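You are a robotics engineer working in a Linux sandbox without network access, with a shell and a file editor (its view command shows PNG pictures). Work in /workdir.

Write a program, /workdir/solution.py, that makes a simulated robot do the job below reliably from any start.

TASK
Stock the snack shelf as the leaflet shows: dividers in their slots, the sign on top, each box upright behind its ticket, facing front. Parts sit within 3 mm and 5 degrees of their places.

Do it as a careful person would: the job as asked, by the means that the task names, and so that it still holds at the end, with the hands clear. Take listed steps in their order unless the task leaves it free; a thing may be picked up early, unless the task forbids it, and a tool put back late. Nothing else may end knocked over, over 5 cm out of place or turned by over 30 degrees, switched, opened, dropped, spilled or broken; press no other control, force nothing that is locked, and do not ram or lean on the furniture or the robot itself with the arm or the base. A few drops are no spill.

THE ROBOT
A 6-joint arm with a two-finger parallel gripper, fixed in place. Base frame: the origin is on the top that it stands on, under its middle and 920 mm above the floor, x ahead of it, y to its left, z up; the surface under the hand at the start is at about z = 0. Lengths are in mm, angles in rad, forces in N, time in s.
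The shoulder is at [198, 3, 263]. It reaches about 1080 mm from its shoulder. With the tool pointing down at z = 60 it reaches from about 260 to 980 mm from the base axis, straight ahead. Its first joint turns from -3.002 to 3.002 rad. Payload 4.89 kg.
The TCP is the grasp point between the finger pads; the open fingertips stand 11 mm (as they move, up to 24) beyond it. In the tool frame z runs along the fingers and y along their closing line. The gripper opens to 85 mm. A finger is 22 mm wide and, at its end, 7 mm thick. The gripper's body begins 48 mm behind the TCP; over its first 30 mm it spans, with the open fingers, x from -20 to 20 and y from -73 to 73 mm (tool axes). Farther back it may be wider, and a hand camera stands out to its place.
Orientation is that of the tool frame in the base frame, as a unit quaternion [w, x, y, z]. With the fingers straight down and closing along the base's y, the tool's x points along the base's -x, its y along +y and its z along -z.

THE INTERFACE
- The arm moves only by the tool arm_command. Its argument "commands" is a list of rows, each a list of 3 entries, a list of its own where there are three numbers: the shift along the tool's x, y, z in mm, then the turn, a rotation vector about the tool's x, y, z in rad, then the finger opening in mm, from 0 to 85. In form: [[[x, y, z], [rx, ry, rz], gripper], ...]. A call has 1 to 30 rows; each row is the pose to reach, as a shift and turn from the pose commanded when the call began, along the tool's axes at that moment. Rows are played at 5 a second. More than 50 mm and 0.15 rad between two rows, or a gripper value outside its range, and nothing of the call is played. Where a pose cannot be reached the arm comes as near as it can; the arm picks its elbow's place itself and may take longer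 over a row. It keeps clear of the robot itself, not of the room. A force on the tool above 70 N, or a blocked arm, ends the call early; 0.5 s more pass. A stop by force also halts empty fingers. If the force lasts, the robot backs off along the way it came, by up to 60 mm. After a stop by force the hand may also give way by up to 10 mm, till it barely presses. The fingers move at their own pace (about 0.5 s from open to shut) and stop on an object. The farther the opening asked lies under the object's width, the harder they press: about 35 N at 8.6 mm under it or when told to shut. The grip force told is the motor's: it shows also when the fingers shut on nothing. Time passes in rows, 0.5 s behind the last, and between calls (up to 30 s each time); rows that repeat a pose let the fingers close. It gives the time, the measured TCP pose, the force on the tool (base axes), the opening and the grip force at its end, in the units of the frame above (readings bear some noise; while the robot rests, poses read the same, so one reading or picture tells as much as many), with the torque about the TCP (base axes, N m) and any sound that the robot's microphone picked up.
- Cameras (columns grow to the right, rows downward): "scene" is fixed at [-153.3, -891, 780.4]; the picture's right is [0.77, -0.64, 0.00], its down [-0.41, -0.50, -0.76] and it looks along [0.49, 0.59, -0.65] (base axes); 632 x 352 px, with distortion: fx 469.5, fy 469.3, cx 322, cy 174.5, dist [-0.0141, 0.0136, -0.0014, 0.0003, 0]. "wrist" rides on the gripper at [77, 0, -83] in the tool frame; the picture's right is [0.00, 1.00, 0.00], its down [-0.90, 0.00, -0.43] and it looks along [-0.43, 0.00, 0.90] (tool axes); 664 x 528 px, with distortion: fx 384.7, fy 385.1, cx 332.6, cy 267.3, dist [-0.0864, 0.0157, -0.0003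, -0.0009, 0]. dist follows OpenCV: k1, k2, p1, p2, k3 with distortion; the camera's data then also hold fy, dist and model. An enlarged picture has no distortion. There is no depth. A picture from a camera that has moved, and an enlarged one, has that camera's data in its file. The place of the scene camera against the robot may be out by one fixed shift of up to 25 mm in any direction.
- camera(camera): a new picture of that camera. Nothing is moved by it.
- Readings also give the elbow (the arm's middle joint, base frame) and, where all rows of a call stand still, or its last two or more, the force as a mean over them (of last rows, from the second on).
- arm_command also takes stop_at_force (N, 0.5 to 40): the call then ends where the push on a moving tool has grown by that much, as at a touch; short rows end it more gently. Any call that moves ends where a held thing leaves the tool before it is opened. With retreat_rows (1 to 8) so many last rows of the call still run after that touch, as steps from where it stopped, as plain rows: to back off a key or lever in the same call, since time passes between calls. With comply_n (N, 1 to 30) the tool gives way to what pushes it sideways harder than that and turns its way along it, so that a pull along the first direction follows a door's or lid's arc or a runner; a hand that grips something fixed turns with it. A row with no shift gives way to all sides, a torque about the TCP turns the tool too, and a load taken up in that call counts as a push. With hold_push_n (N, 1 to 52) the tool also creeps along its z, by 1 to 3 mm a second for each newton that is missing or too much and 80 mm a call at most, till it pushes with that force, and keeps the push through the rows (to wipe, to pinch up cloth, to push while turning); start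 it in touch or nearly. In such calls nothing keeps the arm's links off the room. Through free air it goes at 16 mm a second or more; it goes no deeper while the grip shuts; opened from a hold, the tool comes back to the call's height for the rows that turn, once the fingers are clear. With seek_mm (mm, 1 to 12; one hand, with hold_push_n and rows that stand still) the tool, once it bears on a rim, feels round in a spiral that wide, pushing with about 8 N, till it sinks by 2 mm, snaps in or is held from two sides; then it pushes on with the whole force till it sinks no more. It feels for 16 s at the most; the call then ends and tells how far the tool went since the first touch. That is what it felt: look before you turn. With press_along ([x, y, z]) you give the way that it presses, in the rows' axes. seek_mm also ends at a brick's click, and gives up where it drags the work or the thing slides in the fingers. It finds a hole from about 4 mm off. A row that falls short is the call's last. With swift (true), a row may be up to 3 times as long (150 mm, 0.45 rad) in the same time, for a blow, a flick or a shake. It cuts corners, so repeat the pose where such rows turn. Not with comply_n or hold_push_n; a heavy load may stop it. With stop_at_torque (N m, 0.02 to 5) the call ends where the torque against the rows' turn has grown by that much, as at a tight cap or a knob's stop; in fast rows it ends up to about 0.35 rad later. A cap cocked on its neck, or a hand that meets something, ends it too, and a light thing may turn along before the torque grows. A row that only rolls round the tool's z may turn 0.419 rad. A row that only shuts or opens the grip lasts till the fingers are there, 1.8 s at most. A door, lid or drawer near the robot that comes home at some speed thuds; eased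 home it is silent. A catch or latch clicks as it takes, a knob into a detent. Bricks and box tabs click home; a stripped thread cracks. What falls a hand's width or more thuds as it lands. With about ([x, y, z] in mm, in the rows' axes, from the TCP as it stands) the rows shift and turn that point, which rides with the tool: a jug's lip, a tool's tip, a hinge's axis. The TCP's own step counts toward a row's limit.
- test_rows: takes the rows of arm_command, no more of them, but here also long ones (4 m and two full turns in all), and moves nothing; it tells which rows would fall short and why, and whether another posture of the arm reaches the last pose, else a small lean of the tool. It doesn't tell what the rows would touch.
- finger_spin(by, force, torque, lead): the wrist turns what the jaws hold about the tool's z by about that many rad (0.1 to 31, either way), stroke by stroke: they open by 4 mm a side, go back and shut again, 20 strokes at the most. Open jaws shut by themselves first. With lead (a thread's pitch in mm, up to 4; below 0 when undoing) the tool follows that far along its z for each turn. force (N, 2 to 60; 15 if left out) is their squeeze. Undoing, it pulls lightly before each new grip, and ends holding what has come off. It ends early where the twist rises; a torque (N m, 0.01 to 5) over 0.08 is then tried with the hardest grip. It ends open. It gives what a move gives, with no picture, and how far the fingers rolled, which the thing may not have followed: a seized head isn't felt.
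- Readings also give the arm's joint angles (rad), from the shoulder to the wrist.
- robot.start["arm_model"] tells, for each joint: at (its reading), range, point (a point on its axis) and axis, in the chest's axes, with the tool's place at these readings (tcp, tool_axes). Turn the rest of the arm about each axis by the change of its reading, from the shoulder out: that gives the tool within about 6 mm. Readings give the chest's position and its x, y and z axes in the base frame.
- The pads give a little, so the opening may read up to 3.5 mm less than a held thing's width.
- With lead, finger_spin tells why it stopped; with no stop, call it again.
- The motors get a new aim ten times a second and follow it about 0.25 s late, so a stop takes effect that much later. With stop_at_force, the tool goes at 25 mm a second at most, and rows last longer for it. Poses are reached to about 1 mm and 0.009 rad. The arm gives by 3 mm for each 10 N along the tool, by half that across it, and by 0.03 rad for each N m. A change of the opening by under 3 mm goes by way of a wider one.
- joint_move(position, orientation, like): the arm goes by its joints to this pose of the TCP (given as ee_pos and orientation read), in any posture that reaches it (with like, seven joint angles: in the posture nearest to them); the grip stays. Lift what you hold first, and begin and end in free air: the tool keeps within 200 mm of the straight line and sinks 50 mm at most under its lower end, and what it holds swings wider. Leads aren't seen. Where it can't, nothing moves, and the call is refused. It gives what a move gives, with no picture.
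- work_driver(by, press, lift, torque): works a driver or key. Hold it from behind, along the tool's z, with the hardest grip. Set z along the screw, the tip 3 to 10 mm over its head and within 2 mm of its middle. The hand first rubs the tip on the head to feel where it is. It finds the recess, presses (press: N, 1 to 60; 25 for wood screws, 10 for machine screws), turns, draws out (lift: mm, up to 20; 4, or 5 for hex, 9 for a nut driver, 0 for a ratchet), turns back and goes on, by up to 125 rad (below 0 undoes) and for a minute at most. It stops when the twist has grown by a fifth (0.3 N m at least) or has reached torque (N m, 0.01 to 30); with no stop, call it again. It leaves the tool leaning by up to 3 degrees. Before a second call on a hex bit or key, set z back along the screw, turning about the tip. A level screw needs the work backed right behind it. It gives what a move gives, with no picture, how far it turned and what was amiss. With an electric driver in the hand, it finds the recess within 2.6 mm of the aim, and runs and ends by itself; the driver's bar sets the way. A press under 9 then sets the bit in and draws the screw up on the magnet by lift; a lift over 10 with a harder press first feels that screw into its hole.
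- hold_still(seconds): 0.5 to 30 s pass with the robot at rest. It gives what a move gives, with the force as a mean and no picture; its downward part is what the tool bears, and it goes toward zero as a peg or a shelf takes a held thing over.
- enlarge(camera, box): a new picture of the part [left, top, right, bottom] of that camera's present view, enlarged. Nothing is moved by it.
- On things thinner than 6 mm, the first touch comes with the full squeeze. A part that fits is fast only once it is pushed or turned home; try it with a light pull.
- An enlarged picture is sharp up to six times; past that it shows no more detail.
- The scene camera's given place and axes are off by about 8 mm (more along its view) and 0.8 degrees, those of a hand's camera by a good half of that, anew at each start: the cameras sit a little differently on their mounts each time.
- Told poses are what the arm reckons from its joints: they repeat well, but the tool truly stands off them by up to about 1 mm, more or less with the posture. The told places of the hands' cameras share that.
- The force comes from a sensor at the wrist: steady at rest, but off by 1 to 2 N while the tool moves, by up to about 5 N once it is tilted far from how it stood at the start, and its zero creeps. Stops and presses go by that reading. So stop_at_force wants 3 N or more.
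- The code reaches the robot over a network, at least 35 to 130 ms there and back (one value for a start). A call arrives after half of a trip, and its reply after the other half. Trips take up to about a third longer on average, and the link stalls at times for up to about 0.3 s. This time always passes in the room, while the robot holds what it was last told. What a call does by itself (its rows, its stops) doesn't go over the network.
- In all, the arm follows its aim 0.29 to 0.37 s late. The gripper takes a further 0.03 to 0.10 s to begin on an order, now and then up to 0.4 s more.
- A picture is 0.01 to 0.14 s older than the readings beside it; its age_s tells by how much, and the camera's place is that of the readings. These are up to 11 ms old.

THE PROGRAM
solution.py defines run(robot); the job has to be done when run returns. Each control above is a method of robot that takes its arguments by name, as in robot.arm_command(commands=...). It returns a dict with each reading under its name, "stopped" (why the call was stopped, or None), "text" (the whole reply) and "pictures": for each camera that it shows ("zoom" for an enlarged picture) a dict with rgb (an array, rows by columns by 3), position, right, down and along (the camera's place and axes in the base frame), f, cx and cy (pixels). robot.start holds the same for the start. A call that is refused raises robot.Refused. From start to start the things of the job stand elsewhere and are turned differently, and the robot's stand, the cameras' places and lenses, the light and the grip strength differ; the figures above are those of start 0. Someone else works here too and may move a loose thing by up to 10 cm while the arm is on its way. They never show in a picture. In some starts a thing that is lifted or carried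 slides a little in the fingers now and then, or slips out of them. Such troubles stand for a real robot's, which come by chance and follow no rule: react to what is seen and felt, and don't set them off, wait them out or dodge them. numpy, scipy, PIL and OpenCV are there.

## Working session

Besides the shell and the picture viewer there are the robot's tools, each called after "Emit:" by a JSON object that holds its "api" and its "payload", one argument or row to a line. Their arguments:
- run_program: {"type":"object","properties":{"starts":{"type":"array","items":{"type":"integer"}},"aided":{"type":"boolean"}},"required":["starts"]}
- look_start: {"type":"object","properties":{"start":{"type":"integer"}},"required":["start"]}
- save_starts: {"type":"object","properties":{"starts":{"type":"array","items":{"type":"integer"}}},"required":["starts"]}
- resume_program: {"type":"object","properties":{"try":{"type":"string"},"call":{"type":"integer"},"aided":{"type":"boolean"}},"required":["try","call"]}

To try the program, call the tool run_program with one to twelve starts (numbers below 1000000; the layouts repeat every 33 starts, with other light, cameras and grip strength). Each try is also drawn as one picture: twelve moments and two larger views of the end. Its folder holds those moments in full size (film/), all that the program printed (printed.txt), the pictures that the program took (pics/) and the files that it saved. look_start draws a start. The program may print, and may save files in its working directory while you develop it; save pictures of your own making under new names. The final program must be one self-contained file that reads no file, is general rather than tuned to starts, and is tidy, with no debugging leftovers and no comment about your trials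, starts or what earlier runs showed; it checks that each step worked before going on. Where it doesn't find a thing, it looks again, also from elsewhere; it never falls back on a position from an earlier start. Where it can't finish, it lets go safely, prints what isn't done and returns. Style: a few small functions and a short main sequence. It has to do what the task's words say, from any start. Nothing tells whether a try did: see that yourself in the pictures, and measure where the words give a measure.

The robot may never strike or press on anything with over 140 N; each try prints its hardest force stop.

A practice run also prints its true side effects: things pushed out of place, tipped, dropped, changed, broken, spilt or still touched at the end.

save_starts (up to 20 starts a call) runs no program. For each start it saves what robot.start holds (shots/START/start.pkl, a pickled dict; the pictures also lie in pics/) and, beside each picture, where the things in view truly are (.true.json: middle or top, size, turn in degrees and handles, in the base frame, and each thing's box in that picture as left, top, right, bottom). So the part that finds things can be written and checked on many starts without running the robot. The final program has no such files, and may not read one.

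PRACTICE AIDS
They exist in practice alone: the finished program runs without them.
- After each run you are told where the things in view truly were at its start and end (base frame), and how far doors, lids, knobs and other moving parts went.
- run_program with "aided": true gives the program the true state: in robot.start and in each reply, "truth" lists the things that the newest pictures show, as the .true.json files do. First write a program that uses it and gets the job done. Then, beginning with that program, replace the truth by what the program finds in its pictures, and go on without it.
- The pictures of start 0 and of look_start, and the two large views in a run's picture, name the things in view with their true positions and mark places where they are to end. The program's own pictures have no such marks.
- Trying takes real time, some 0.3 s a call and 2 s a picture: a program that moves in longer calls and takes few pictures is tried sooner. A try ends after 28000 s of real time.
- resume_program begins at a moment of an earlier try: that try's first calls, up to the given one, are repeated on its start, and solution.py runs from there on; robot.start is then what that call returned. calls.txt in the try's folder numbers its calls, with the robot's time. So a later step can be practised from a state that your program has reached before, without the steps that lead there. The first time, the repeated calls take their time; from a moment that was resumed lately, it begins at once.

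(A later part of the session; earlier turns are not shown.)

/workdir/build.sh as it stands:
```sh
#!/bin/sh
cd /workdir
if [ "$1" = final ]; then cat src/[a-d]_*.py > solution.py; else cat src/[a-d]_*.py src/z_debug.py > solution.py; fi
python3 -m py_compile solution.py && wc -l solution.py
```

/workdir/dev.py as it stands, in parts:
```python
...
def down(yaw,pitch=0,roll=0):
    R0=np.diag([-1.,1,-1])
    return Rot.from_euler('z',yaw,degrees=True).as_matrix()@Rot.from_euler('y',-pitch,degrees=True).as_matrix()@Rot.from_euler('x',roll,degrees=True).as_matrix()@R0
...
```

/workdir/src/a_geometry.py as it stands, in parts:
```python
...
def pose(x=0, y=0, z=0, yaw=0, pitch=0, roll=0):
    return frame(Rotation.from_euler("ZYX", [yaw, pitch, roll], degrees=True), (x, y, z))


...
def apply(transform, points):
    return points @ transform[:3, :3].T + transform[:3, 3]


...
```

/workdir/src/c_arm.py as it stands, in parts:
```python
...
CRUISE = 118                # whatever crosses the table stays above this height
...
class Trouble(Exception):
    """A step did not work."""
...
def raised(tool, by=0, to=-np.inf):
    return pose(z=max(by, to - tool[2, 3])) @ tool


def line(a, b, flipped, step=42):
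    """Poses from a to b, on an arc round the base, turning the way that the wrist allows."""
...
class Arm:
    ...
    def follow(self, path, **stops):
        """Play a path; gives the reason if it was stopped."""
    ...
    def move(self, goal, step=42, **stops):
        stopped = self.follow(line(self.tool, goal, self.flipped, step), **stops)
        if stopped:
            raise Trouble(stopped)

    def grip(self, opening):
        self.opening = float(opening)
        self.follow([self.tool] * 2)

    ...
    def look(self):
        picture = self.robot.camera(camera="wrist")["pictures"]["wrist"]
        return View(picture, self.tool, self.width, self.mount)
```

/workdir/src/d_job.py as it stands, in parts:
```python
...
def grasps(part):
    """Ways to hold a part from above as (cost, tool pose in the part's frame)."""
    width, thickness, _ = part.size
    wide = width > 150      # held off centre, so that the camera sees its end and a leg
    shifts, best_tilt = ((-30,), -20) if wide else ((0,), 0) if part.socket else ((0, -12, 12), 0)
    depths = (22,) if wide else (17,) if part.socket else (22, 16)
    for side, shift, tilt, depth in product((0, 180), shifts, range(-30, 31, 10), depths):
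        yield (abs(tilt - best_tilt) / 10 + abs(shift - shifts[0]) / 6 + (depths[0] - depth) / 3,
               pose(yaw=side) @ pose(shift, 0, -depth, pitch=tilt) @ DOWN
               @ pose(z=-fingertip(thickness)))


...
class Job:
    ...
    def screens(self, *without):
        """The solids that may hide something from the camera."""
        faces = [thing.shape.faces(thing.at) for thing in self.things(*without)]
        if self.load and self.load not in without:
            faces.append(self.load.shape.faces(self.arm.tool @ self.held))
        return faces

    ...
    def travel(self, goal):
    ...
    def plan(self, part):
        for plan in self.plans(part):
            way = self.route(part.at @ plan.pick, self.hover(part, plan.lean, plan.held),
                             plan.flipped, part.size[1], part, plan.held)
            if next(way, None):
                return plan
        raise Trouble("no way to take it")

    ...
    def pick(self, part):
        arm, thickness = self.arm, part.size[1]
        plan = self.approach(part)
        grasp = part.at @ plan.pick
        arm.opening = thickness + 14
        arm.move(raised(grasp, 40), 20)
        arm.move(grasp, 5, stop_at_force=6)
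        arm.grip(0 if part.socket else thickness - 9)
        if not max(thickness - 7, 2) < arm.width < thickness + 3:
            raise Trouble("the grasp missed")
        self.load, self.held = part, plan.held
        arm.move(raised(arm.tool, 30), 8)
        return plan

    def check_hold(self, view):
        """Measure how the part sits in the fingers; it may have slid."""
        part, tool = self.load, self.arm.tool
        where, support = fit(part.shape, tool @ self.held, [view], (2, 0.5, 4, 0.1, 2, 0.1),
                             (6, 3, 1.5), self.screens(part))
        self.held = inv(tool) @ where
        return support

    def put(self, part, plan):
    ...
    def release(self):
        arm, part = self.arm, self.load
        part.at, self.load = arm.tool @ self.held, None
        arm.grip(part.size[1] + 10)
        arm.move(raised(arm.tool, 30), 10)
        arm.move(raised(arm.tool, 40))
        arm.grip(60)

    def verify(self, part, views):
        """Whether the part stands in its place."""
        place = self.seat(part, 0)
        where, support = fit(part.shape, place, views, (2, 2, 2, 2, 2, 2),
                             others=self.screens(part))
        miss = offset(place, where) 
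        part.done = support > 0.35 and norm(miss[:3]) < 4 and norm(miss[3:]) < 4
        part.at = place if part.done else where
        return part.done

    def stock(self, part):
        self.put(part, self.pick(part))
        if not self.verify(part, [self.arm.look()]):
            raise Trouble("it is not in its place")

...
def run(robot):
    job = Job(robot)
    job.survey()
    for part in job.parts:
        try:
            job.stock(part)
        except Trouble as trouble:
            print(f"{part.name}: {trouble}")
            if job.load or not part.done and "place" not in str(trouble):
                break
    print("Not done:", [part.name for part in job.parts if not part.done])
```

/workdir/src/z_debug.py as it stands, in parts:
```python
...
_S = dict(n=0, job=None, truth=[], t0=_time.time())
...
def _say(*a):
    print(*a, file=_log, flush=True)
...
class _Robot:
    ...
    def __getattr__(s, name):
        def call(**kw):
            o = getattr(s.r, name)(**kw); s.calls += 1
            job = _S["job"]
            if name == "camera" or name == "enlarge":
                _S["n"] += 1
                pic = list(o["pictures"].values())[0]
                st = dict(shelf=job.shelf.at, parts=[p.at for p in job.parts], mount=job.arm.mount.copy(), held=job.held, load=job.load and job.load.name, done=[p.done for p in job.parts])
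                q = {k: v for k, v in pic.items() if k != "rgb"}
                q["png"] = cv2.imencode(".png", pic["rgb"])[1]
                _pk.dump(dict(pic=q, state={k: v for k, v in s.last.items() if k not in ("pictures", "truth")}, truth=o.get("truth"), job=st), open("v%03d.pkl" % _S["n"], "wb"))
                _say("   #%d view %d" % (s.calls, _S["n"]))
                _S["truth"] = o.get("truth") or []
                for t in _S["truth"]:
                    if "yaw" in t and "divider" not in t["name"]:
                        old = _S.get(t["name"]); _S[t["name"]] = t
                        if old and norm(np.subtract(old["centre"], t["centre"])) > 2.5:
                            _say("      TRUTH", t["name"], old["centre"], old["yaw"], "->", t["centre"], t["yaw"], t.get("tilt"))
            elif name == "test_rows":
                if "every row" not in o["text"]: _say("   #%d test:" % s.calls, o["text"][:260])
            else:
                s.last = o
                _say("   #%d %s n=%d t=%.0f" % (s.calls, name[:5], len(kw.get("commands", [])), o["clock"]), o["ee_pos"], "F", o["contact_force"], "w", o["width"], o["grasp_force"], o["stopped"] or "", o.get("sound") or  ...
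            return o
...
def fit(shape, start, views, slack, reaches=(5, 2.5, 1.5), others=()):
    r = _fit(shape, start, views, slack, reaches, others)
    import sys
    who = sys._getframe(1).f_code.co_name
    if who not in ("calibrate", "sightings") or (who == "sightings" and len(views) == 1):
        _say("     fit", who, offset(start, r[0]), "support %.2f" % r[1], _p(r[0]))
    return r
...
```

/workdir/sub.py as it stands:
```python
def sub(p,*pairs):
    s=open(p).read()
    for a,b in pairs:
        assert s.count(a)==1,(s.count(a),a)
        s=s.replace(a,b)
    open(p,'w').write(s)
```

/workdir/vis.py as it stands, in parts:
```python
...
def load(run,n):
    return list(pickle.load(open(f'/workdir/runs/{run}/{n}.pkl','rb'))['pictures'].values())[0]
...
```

View /workdir/tmp/a.png

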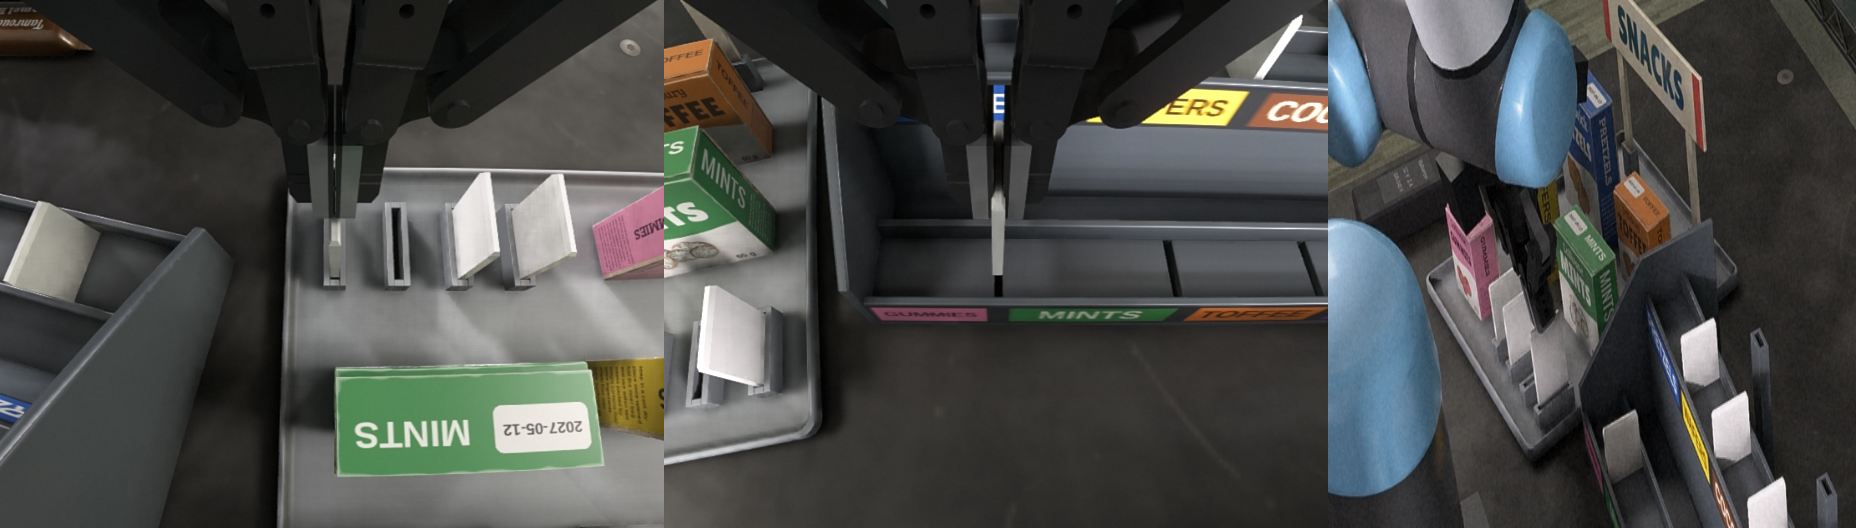

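```bash
cd /workdir && python - <<'E'
from sub import sub
sub('src/d_job.py',
('''    depths = (22,) if wide else (17,) if part.socket else (22, 16)
''','''    depths = (32,) if wide else (27, 22) if part.socket else (32, 26, 20, 15)
'''),
('''(depths[0] - depth) / 3,''','''(depths[0] - depth) / 4,'''),
('''        arm.opening = thickness + 14
        arm.move(raised(grasp, 40), 20)
        arm.move(grasp, 5, stop_at_force=6)
        arm.grip(0 if part.socket else thickness - 9)
        if not max(thickness - 7, 2) < arm.width < thickness + 3:
            raise Trouble("the grasp missed")
        self.load, self.held = part, plan.held
        arm.move(raised(arm.tool, 30), 8)
        return plan
''','''        arm.opening = thickness + 14
        arm.move(raised(grasp, 45), 12)
        arm.move(grasp, 5, stop_at_force=6)
        arm.grip(0 if part.socket else thickness - 9)
        gripped = arm.width
        if not max(thickness - 7, 2) < gripped < thickness + 3:
            raise Trouble("the grasp missed")
        self.load, self.held = part, plan.held
        arm.move(raised(arm.tool, 35), 8)
        if arm.width < gripped - 1 or self.check_hold(arm.look()) > 8:
            raise Trouble("it slid in the fingers")
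        return plan
'''),
('''        """Measure how the part sits in the fingers; it may have slid."""
        part, tool = self.load, self.arm.tool
        where, support = fit(part.shape, tool @ self.held, [view], (2, 0.5, 4, 0.1, 2, 0.1),
                             (6, 3, 1.5), self.screens(part))
        self.held = inv(tool) @ where
        return support
''','''        """Measure how the part sits in the fingers; gives how far it has slid down."""
        part, tool = self.load, self.arm.tool
        fits = [fit(part.shape, raised(tool, 0) @ self.held @ pose(z=-slid), [view],
                    (1, 0.5, 4, 0.1, 2, 0.1), (5, 3, 1.5), self.screens(part))
                for slid in (0, 7, 14)]
        where = max(fits, key=lambda one: one[1])[0]
        slid, self.held = (tool @ self.held - where)[2, 3], inv(tool) @ where
        return slid
'''),
('''    def verify(self''','''    def recover(self):
        """Put back what is still held, and get the hand clear."""
        arm, part = self.arm, self.load
        if part and arm.width > 0.5:
            back = part.at @ inv(self.held)
            if norm(back[:2, 3] - arm.tool[:2, 3]) > 10:
                self.travel(raised(back, 50))
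            arm.follow(line(arm.tool, raised(back, -10), arm.flipped, 3), stop_at_force=4)
            was = part.at
            self.release()
            part.at = was
        else:
            self.load = None
            arm.grip(max(arm.width + 10, 18) if arm.opening < arm.width + 3 else arm.opening)
            arm.move(raised(arm.tool, 0, to=CRUISE + 28), 15)

    def verify(self'''),
('''        try:
            job.stock(part)
        except Trouble as trouble:
            print(f"{part.name}: {trouble}")
            if job.load or not part.done and "place" not in str(trouble):
                break
''','''        for attempt in range(2):
            try:
                job.stock(part)
                break
            except Trouble as trouble:
                print(f"{part.name}: {trouble}")
                if "place" in str(trouble):
                    break
                job.recover()
'''))
sub('src/z_debug.py',
('''                for t in _S["truth"]:
''','''                if job.load:
                    c = apply(job.arm.tool @ job.held, np.array([0, 0, -job.load.size[2] / 2]))
                    ts = [t for t in _S["truth"] if "centre" in t and norm(t["centre"] - c) < 35 and "stepped" not in t["name"]]
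                    if ts:
                        t = min(ts, key=lambda t: norm(t["centre"] - c)); _say("      held truth - belief", t["centre"] - c, t.get("yaw"), t.get("tilt"))
                for t in _S["truth"]:
'''))
E
./build.sh
```

```text
957 solution.py
```

Emit:
{"api": "run_program", "payload": {
  "starts": [4,5,2],
  "aided": true
}}

```text
start 4: the program ran to its end; ended at 70 s after 40 calls; force stops 0; side effects: none; picture: runs/013_start4/film.png
truly, at the start (base frame, mm): stepped snack shelf middle [342.0, 27.0, 56.0], turned -93.0 degrees; gummy box middle [234.0, 445.0, 34.0], turned -78.0 degrees; shelf divider middle [247.0, 372.0, 30.0], turned -80.0 degrees; mint box middle [326.0, 334.0, 39.0], turned -79.0 degrees; shelf divider middle [252.0, 342.0, 30.0], turned -80.0 degrees; toffee box middle [397.0, 346.0, 37.0], turned -78.0 degrees; shelf divider middle [290.0, -345.0, 30.0], turned -89.0 degrees; fig roll box middle [361.0, -293.0, 41.0], turned -92.0 degrees; shelf divider middle [290.0, -315.0, 30.0], turned -89.0 degrees; almond box middle [364.0, -407.0, 38.0], turned -88.0 degrees; pretzel box middle [378.0, 458.0, 54.0], turned -81.0 degrees; shelf divider middle [257.0, 313.0, 30.0], turned -80.0 degrees; wafer box middle [307.0, 446.0, 52.0], turned -83.0 degrees; shelf divider middle [262.0, 283.0, 30.0], turned -80.0 degrees; cocoa box middle [436.0, -405.0, 56.0], turned -87.0 degrees; shelf divider middle [289.0, -285.0, 30.0], turned -89.0 degrees
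truly, at the end (base frame, mm): stepped snack shelf middle [342.0, 27.0, 56.0], turned -93.0 degrees; gummy box middle [234.0, 445.0, 34.0], turned -78.0 degrees; shelf divider middle [247.0, 372.0, 30.0], turned -80.0 degrees; mint box middle [326.0, 334.0, 39.0], turned -79.0 degrees; shelf divider middle [252.0, 342.0, 30.0], turned -80.0 degrees; toffee box middle [397.0, 346.0, 37.0], turned -78.0 degrees; shelf divider middle [290.0, -345.0, 30.0], turned -89.0 degrees; fig roll box middle [361.0, -293.0, 41.0], turned -92.0 degrees; shelf divider middle [290.0, -315.0, 30.0], turned -89.0 degrees; almond box middle [364.0, -407.0, 38.0], turned -88.0 degrees; pretzel box middle [378.0, 458.0, 54.0], turned -81.0 degrees; shelf divider middle [257.0, 313.0, 30.0], turned -80.0 degrees; wafer box middle [307.0, 446.0, 52.0], turned -83.0 degrees; shelf divider middle [262.0, 283.0, 30.0], turned -80.0 degrees; cocoa box middle [436.0, -405.0, 56.0], turned -87.0 degrees; shelf divider middle [289.0, -285.0, 30.0], turned -89.0 degrees
back divider 1: no way to take it
    ~~~~~~~~^^^^^^^^^^^^^^^^^^^^^^^^^^^^^^^^^^^^^^^^^^^^^^^^^^^^^^^^^^^^^^^^^^^^^^^^^
  File "solution.py", line 547, in grip
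    self.follow([self.tool] * 2)
    ~~~~~~~~~~~^^^^^^^^^^^^^^^^^
  File "solution.py", line 535, in follow
    stopped = self.read(self.robot.arm_command(commands=rows, **stops))
                        ~~~~~~~~~~~~~~~~~~~~~~^^^^^^^^^^^^^^^^^^^^^^^^
  File "solution.py", line 894, in call
    o = getattr(s.r, name)(**kw); s.calls += 1
           ~~~~~~~~~~~~^^
Refused: 95.2 is not a number from 0 to 85

start 5: the program ran to its end; ended at 563 s after 361 calls; force stops 0; side effects: none; picture: runs/013_start5/film.png
truly, at the start (base frame, mm): stepped snack shelf middle [369.0, -13.0, 56.0], turned -89.0 degrees; gummy box middle [316.0, 429.0, 34.0], turned -91.0 degrees; shelf divider middle [311.0, 355.0, 30.0], turned -93.0 degrees; mint box middle [380.0, 300.0, 39.0], turned -92.0 degrees; shelf divider middle [310.0, 325.0, 30.0], turned -93.0 degrees; shelf divider middle [277.0, -348.0, 30.0], turned -92.0 degrees; fig roll box middle [351.0, -300.0, 41.0], turned -95.0 degrees; shelf divider middle [278.0, -318.0, 30.0], turned -92.0 degrees; almond box middle [339.0, -425.0, 38.0], turned -122.0 degrees; pretzel box middle [459.0, 409.0, 54.0], turned -94.0 degrees; shelf divider middle [308.0, 295.0, 30.0], turned -93.0 degrees; wafer box middle [406.0, 417.0, 52.0], turned 88.0 degrees; shelf divider middle [306.0, 265.0, 30.0], turned -93.0 degrees; cocoa box middle [419.0, -417.0, 56.0], turned -90.0 degrees; shelf divider middle [280.0, -288.0, 30.0], turned -92.0 degrees; oat box middle [275.0, -422.0, 50.0], turned -90.0 degrees
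truly, at the end (base frame, mm): stepped snack shelf middle [369.0, -13.0, 56.0], turned -89.0 degrees; gummy box middle [314.0, 428.0, 34.0], turned -91.0 degrees; shelf divider middle [305.0, 355.0, 29.0], turned -93.0 degrees; mint box middle [379.0, 300.0, 39.0], turned -92.0 degrees; shelf divider middle [308.0, 324.0, 30.0], turned -93.0 degrees; shelf divider middle [277.0, -352.0, 30.0], turned -91.0 degrees; fig roll box middle [350.0, -303.0, 41.0], turned -94.0 degrees; shelf divider middle [385.0, 81.0, 102.0], turned 98.0 degrees; almond box middle [341.0, -428.0, 38.0], turned -121.0 degrees; pretzel box middle [457.0, 409.0, 54.0], turned -95.0 degrees; shelf divider middle [306.0, 295.0, 30.0], turned -93.0 degrees; wafer box middle [405.0, 416.0, 52.0], turned 89.0 degrees; shelf divider middle [314.0, -36.0, 34.0], turned 91.0 degrees; cocoa box middle [420.0, -418.0, 56.0], turned -89.0 degrees; shelf divider middle [278.0, -293.0, 30.0], turned -91.0 degrees; oat box middle [275.0, -426.0, 50.0], turned -89.0 degrees
back divider 1: it slid in the fingers
back divider 2: it slid in the fingers
back divider 2: it slid in the fingers
back divider 3: it slid in the fingers
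back divider 3: it slid in the fingers
back divider 4: it slid in the fingers
back divider 4: it slid in the fingers
front divider 1: no way to take it
front divider 1: no way to take it
front divider 2: it slid in the fingers
front divider 2: it slid in the fingers
front divider 4: it slid in the fingers
front divider 4: it slid in the fingers
sign: it does not go in
sign: not found
    ~~~~~~~~^^^^^^^^^^^^^^^^^^^^^^^^^^^^^^^^^^^^^^^^^^^^^^^^^^^^^^^^^^^^^^^^^^^^^^^^^
  File "solution.py", line 547, in grip
    self.follow([self.tool] * 2)
    ~~~~~~~~~~~^^^^^^^^^^^^^^^^^
  File "solution.py", line 535, in follow
    stopped = self.read(self.robot.arm_command(commands=rows, **stops))
                        ~~~~~~~~~~~~~~~~~~~~~~^^^^^^^^^^^^^^^^^^^^^^^^
  File "solution.py", line 894, in call
    o = getattr(s.r, name)(**kw); s.calls += 1
           ~~~~~~~~~~~~^^
Refused: 95.1 is not a number from 0 to 85

start 2: the program ran to its end; ended at 71 s after 40 calls; force stops 0; side effects: none; picture: runs/013_start2/film.png
truly, at the start (base frame, mm): stepped snack shelf middle [358.0, 43.0, 56.0], turned -91.0 degrees; gummy box middle [292.0, 507.0, 34.0], turned 78.0 degrees; fig roll box middle [357.0, -277.0, 41.0], turned -90.0 degrees; almond box middle [381.0, -392.0, 38.0], turned -74.0 degrees; wafer box middle [372.0, 491.0, 52.0], turned -38.0 degrees; cocoa box middle [435.0, -387.0, 56.0], turned -85.0 degrees; shelf divider middle [285.0, -272.0, 30.0], turned -87.0 degrees; oat box middle [292.0, -406.0, 50.0], turned -85.0 degrees; shelf divider middle [283.0, -242.0, 30.0], turned -87.0 degrees; cheese bite box middle [429.0, -274.0, 54.0], turned -88.0 degrees; header sign middle [495.0, 423.0, 77.0], turned -89.0 degrees; snack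 shelf leaflet middle [583.0, -379.0, 133.0], turned -90.0 degrees; stock tray middle [355.0, -334.0, 8.0], turned -87.0 degrees; can of tuna middle [167.0, -145.0, 19.0], turned -90.0 degrees; kettle corn box middle [834.0, 5.0, 425.0], turned -4.0 degrees; sponge middle [170.0, -295.0, 16.0]
truly, at the end (base frame, mm): stepped snack shelf middle [358.0, 43.0, 56.0], turned -91.0 degrees; gummy box middle [292.0, 507.0, 34.0], turned 78.0 degrees; shelf divider middle [288.0, -332.0, 30.0], turned -87.0 degrees; fig roll box middle [357.0, -277.0, 41.0], turned -90.0 degrees; shelf divider middle [286.0, -302.0, 30.0], turned -87.0 degrees; almond box middle [381.0, -392.0, 38.0], turned -74.0 degrees; wafer box middle [372.0, 491.0, 52.0], turned -38.0 degrees; cocoa box middle [435.0, -387.0, 56.0], turned -85.0 degrees; shelf divider middle [285.0, -272.0, 30.0], turned -87.0 degrees; oat box middle [292.0, -406.0, 50.0], turned -85.0 degrees; shelf divider middle [283.0, -242.0, 30.0], turned -87.0 degrees; cheese bite box middle [429.0, -274.0, 54.0], turned -88.0 degrees; header sign middle [495.0, 423.0, 77.0], turned -89.0 degrees; snack bar middle [150.0, 50.0, 11.0], turned -85.0 degrees; can of tuna middle [167.0, -145.0, 19.0], turned -90.0 degrees; cookie box middle [806.0, 190.0, 407.0], turned -26.0 degrees
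back divider 1: no way to take it
    ~~~~~~~~^^^^^^^^^^^^^^^^^^^^^^^^^^^^^^^^^^^^^^^^^^^^^^^^^^^^^^^^^^^^^^^^^^^^^^^^^
  File "solution.py", line 547, in grip
    self.follow([self.tool] * 2)
    ~~~~~~~~~~~^^^^^^^^^^^^^^^^^
  File "solution.py", line 535, in follow
    stopped = self.read(self.robot.arm_command(commands=rows, **stops))
                        ~~~~~~~~~~~~~~~~~~~~~~^^^^^^^^^^^^^^^^^^^^^^^^
  File "solution.py", line 894, in call
    o = getattr(s.r, name)(**kw); s.calls += 1
           ~~~~~~~~~~~~^^
Refused: 95.1 is not a number from 0 to 85
```

```bash
cd /workdir; ls -d runs/013*; tail -qn1 runs/013*/log.txt
```

```text
runs/013_start2
runs/013_start4
runs/013_start5
END real 130 cpu 47
END real 130 cpu 47
END real 908 cpu 91
```

```bash
cd /workdir && grep -n "" runs/013_start5/log.txt | sed -n '27,$p' | grep -v "arm_c" | cut -c1-200 | head -150
```

```text
27:     fit find_shelf [ 0.  0. -0.  0.  0. -0.] support 0.81 (369.1 -12.6 0.6 | -89.3)
28:  shelf (369.1 -12.6 0.6 | -89.3) mount [-0.8  2.  -4.5 -0.1 -0.   0.1]
29:  spot back divider 1(278.6 -318.7 56.0 | 177.7) back divider 2(309.2 324.4 55.9 | 177.4) back divider 3(281.0 -258.8 56.2 | 178.4) back divider 4(279.7 -288.7 56.1 | 177.7) front divider 1(277.5 -
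30:== back divider 1 (278.6 -318.7 56.0 | 177.7) real 133 cpu 48
31:  plan flip False lean 0 pick [0.  0.  2.6 0.  0.  0. ] at (278.6 -318.7 56.0 | 177.7)
33:   #42 view 14
34:     fit sightings [ 0.1 -0.   0.  -0.  -0.   1.3] support 0.73 (278.7 -318.7 56.0 | -1.0)
35:     fit sightings [-4.4 -0.3  0.  -0.   0.   5.4] support 0.35 (285.3 -331.3 56.0 | 31.6)
40:   #47 view 15
41:      held truth - belief [-0.7 -0.6 -0.1] -91.0 0
42:     fit check_hold [ 0.2  1.   1.5  0.  -0.6 -0. ] support 0.54 (278.5 -319.4 92.7 | 179.2)
43:     fit check_hold [ 0.6  1.   4.1  0.  -1.9 -0. ] support 0.54 (278.1 -319.4 88.3 | 179.2)
44:     fit check_hold [-0.6  1.1 -3.8  0.   1.9 -0. ] support 0.74 (279.3 -319.6 73.3 | 179.2)
45:!! TROUBLE back divider 1 it slid in the fingers
51:== back divider 1 (278.7 -318.7 56.0 | 179.0) real 189 cpu 48
52:  plan flip False lean 0 pick [0.  0.  2.6 0.  0.  0. ] at (278.7 -318.7 56.0 | 179.0)
54:   #55 view 16
55:     fit sightings [-1.6 -0.6  0.  -0.   0.   3.5] support 0.91 (292.4 -319.7 56.0 | 177.8)
56:  plan flip False lean 0 pick [0.  0.  2.6 0.  0.  0. ] at (292.4 -319.7 56.0 | 177.8)
58:   #58 view 17
59:     fit sightings [-0.4 -0.1  0.  -0.  -0.   0.2] support 0.86 (281.4 -319.8 56.1 | -2.1)
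60:  plan flip False lean 0 pick [0.  0.  2.6 0.  0.  0. ] at (281.4 -319.8 56.1 | 177.9)
62:   #61 view 18
63:     fit sightings [-2.4  0.2  0.   0.  -0.   0.3] support 0.76 (279.1 -319.6 56.1 | -1.7)
68:   #66 view 19
69:      held truth - belief [ 3.7 -0.4 -0.4] -91.0 67
70:     fit check_hold [-0.2  0.1 -0.4  0.   0.4 -0. ] support 0.73 (279.5 -319.7 90.1 | 178.6)
71:     fit check_hold [-0.1  0.1  0.3  0.   0.4 -0. ] support 0.71 (279.4 -319.7 83.7 | 178.6)
72:     fit check_hold [-0.   0.1  2.4 -0.   0.3 -0. ] support 0.71 (279.3 -319.7 78.8 | 178.6)
75:   #70 view 20
76:      held truth - belief [-3.1 -0.5 -0.2] 91.0 67
77:     fit check_hold [ 0.  -0.6  2.7 -0.   0.1  0. ] support 0.55 (388.2 90.8 159.9 | 0.7)
78:     fit check_hold [-0.2 -0.7 -2.6 -0.   0.3  0. ] support 0.49 (387.9 90.7 147.6 | 0.7)
79:     fit check_hold [-0.2 -0.7 -2.8 -0.   0.3  0. ] support 0.51 (387.9 90.7 140.4 | 0.7)
80:     fit track_shelf [ 0.2 -0.4 -0.   0.  -0.   0. ] support 0.77 (368.7 -12.8 0.6 | -89.3)
84:   #75 view 21
85:      held truth - belief [-2.5  0.2 -2.2] 91.0 68
86:     fit check_hold [-0.  -0.1  0.2 -0.   0.  -0. ] support 0.48 (388.4 91.8 156.4 | 0.7)
87:     fit check_hold [ 0.  -0.1  0.7 -0.  -0.  -0. ] support 0.50 (388.5 91.7 149.9 | 0.7)
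88:     fit check_hold [-0.  -0.1  0.  -0.   0.  -0. ] support 0.49 (388.5 91.7 142.3 | 0.7)
89:     fit track_shelf [ 0.1  0.1 -0.3  0.  -0.   0. ] support 0.77 (369.2 -12.7 0.3 | -89.3)
93:   #80 view 22
94:      held truth - belief [-2.5  0.4  3.8] 91.0 67
95:     fit check_hold [ 0.  -0.2  0.7 -0.   0.2  0. ] support 0.49 (388.5 91.4 156.9 | 0.7)
96:     fit check_hold [-0.1 -0.2 -0.7 -0.   0.4  0. ] support 0.48 (388.3 91.4 148.5 | 0.7)
97:     fit check_hold [-0.3 -0.2 -0.3 -0.   1.3  0. ] support 0.53 (388.1 91.4 141.9 | 0.7)
98:     fit track_shelf [ 0.3 -0.1 -0.3  0.  -0.   0. ] support 0.73 (369.0 -12.9 0.3 | -89.3)
105:   #87 view 23
106:     fit verify [ 1.3  0.2  1.8 -0.4 -0.1 -0.4] support 0.92 (389.5 91.7 118.4 | 0.3)
107:== back divider 2 (309.2 324.4 55.9 | 177.4) real 270 cpu 51
108:  plan flip False lean 0 pick [0.  0.  2.6 0.  0.  0. ] at (309.2 324.4 55.9 | 177.4)
111:   #91 view 24
112:     fit sightings [ 0.6 -0.2  0.  -0.  -0.  -0.9] support 0.83 (309.8 324.2 55.9 | -3.4)
117:   #96 view 25
118:      held truth - belief [-0.4  0.1  1. ] -94.0 0
119:     fit check_hold [ 0.3  0.5  2.7  0.  -0.9 -0. ] support 0.65 (309.1 323.3 92.7 | 176.4)
120:     fit check_hold [-0.   0.4  0.3 -0.  -0.1 -0. ] support 0.73 (309.4 323.5 83.3 | 176.4)
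121:     fit check_hold [-0.5  0.3 -2.7 -0.   1.4 -0. ] support 0.80 (309.9 323.5 73.4 | 176.4)
122:!! TROUBLE back divider 2 it slid in the fingers
128:== back divider 2 (309.8 324.2 55.9 | 176.6) real 304 cpu 52
129:  plan flip False lean 0 pick [0.  0.  2.6 0.  0.  0. ] at (309.8 324.2 55.9 | 176.6)
131:   #104 view 26
132:     fit sightings [-1.4  0.2  0.  -0.   0.   0.1] support 0.80 (306.8 324.4 55.9 | -3.3)
133:     fit sightings [ 3.   2.4  0.   0.   0.  -2. ] support 0.43 (294.3 337.8 55.9 | 113.0)
138:   #109 view 27
139:      held truth - belief [ 2.2 -0.2 -0.4] -93.0 0
140:     fit check_hold [-0.1  0.6  0.1  0.   0.2 -0. ] support 0.69 (306.9 323.6 91.5 | 177.0)
141:     fit check_hold [ 0.3  0.6  2.8  0.  -1.1 -0. ] support 0.69 (306.5 323.6 87.3 | 177.0)
142:     fit check_hold [-0.   0.4  0.7 -0.  -0.  -0. ] support 0.71 (306.8 323.7 78.2 | 177.0)
143:!! TROUBLE back divider 2 it slid in the fingers
149:== back divider 3 (281.0 -258.8 56.2 | 178.4) real 332 cpu 53
150:  plan flip False lean 0 pick [0.  0.  2.6 0.  0.  0. ] at (281.0 -258.8 56.2 | 178.4)
154:   #119 view 28
155:     fit sightings [ 0.1 -0.3 -0.  -0.  -0.   0.8] support 0.76 (281.1 -260.6 56.2 | -0.8)
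156:     fit sightings [-2.  -0.7  0.  -0.  -0.   9.4] support 0.47 (289.9 -248.2 56.2 | 31.5)
161:   #124 view 29
162:     fit check_hold [ 0.2  1.   1.7  0.  -0.6 -0. ] support 0.69 (280.6 -260.6 92.8 | 179.1)
163:     fit check_hold [ 0.6  1.   4.2  0.  -2.  -0. ] support 0.70 (280.2 -260.7 88.3 | 179.1)
164:     fit check_hold [-0.5  1.  -3.8  0.   1.7 -0. ] support 0.81 (281.2 -260.7 73.3 | 179.1)
165:!! TROUBLE back divider 3 it slid in the fingers
171:== back divider 3 (281.1 -260.6 56.2 | 179.2) real 377 cpu 53
172:  plan flip False lean 0 pick [0.  0.  2.6 0.  0.  0. ] at (281.1 -260.6 56.2 | 179.2)
174:   #132 view 30
175:     fit sightings [-1.1 -0.5  0.  -0.   0.   0.6] support 0.75 (278.5 -261.0 56.2 | -0.2)
176:     fit sightings [ 1.3 -0.5 -0.   0.  -0.   7.3] support 0.48 (289.9 -248.6 56.2 | 30.2)
181:   #137 view 31
182:     fit check_hold [-0.   0.8  1.1  0.  -0.  -0. ] support 0.77 (278.6 -262.3 92.3 | 179.8)
183:     fit check_hold [ 0.4  0.9  3.9  0.  -1.4 -0. ] support 0.77 (278.1 -262.4 88.0 | 179.8)
184:     fit check_hold [-0.2  0.9 -0.   0.   0.2 -0. ] support 0.80 (278.6 -262.4 77.1 | 179.8)
185:!! TROUBLE back divider 3 it slid in the fingers
191:== back divider 4 (279.7 -288.7 56.1 | 177.7) real 408 cpu 54
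192:  plan flip False lean 0 pick [0.  0.  2.6 0.  0.  0. ] at (279.7 -288.7 56.1 | 177.7)
194:   #145 view 32
195:     fit sightings [ 0.1 -0.1 -0.  -0.   0.   1.7] support 0.78 (279.8 -291.8 56.1 | -0.6)
196:     fit sightings [-2.  -0.2  0.  -0.   0.   9.1] support 0.40 (290.0 -277.8 56.1 | 35.2)
201:   #150 view 33
202:      held truth - belief [-1.  -0.9  0.4] -90.0 0
203:     fit check_hold [ 0.2  0.6  1.1  0.  -0.8 -0. ] support 0.76 (279.8 -292.7 91.8 | 179.8)
204:     fit check_hold [-0.1  0.6 -0.   0.   0.2 -0. ] support 0.74 (280.1 -292.7 83.6 | 179.8)
205:     fit check_hold [-0.6  0.2 -2.9  0.   1.5 -0. ] support 0.85 (280.6 -292.4 73.7 | 179.8)
206:!! TROUBLE back divider 4 it slid in the fingers
212:== back divider 4 (279.8 -291.8 56.1 | 179.4) real 438 cpu 54
213:  plan flip False lean 0 pick [0.  0.  2.6 0.  0.  0. ] at (279.8 -291.8 56.1 | 179.4)
215:   #158 view 34
216:     fit sightings [ 1.  -0.3 -0.  -0.   0.   0.5] support 0.76 (279.3 -292.1 56.1 | -0.1)
221:   #163 view 35
222:      held truth - belief [ 0.7 -0.9  0.8] -90.0 0
223:     fit check_hold [ 0.1  0.6 -0.3  0.  -0.5 -0. ] support 0.57 (278.3 -292.8 90.9 | -179.9)
224:     fit check_hold [ 0.3  0.6  5.8  0.  -0.6 -0. ] support 0.58 (278.0 -292.8 90.1 | -179.9)
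225:     fit check_hold [-0.6  0.8 -3.8  0.   2.  -0. ] support 0.74 (278.9 -292.9 73.4 | -179.9)
226:!! TROUBLE back divider 4 it slid in the fingers
232:== front divider 1 (277.5 -348.3 56.1 | 177.4) real 469 cpu 55
233:!! TROUBLE front divider 1 no way to take it
236:== front divider 1 (277.5 -348.3 56.1 | 177.4) real 472 cpu 55
237:!! TROUBLE front divider 1 no way to take it
240:== front divider 2 (307.4 294.6 56.0 | 176.9) real 475 cpu 55
241:  plan flip False lean 0 pick [-4.2  0.   3.   0.  10.   0. ] at (307.4 294.6 56.0 | 176.9)
245:   #177 view 36
246:     fit sightings [-0.2  0.6  0.  -0.  -0.   0.2] support 0.77 (307.3 293.7 56.0 | -2.9)
247:     fit sightings [ 1.9  1.7  0.  -0.   0.  -2.7] support 0.36 (296.1 309.0 56.0 | 65.3)
252:   #182 view 37
253:      held truth - belief [ 0.8  0.6 -0.3] -93.0 0
254:     fit check_hold [-0.1  0.7  0.2  0.  -0.7 -0. ] support 0.69 (307.1 292.8 91.5 | 176.9)
255:     fit check_hold [ 0.5  0.7  3.4  0.  -1.1 -0. ] support 0.68 (306.6 292.8 87.7 | 176.9)
256:     fit check_hold [-0.5  0.4 -2.  -0.   1.7 -0. ] support 0.77 (307.7 293.0 75.3 | 176.9)
257:!! TROUBLE front divider 2 it slid in the fingers
263:== front divider 2 (307.3 293.7 56.0 | 177.1) real 519 cpu 56
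264:  plan flip False lean 0 pick [-4.2  0.   3.   0.  10.   0. ] at (307.3 293.7 56.0 | 177.1)
266:   #190 view 38
267:     fit sightings [-0.1  0.1  0.   0.  -0.  -0.5] support 0.78 (305.7 293.8 56.0 | -3.5)
272:   #195 view 39
273:      held truth - belief [ 0.6  0.2 -0.2] -93.0 0
274:     fit check_hold [-0.   0.5  0.7  0.  -0.  -0. ] support 0.68 (305.6 293.3 91.9 | 176.8)
275:     fit check_hold [ 0.3  0.5  2.1  0.  -1.1 -0. ] support 0.66 (305.3 293.3 86.3 | 176.8)
276:     fit check_hold [-0.6  0.4 -2.8 -0.   2.  -0. ] support 0.76 (306.1 293.4 74.3 | 176.8)
277:!! TROUBLE front divider 2 it slid in the fingers
283:== front divider 3 (306.0 264.6 56.0 | 176.5) real 548 cpu 56
284:  plan flip False lean 0 pick [-4.2  0.   3.   0.  10.   0. ] at (306.0 264.6 56.0 | 176.5)
286:   #203 view 40
287:     fit sightings [ 0.6 -0.7 -0.  -0.   0.  -0.6] support 0.82 (303.6 263.9 55.9 | -4.1)
292:   #208 view 41
293:      held truth - belief [1.1 0.4 0.5] -94.0 0
294:     fit check_hold [-0.2  0.9 -0.1  0.  -0.1 -0. ] support 0.78 (303.2 263.6 90.4 | 175.9)
295:     fit check_hold [ 0.3  0.9  3.1  0.  -0.6 -0. ] support 0.76 (302.7 263.6 86.6 | 175.9)
296:     fit check_hold [ 0.1  0.9  3.6  0.  -0.2 -0. ] support 0.74 (302.8 263.6 80.1 | 175.9)
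299:   #212 view 42
300:      held truth - belief [ 0.7 -1.5  0.5] 91.0 0
301:     fit check_hold [-0.  -1.   0.4 -0.  -0.3  0. ] support 0.85 (314.2 -37.4 100.9 | 0.8)
302:     fit check_hold [ 0.3 -1.   2.7 -0.  -1.3  0. ] support 0.85 (314.5 -37.4 96.2 | 0.8)
303:     fit check_hold [-0.3 -1.1 -1.7 -0.   0.2  0. ] support 0.56 (314.0 -37.5 84.8 | 0.8)
```

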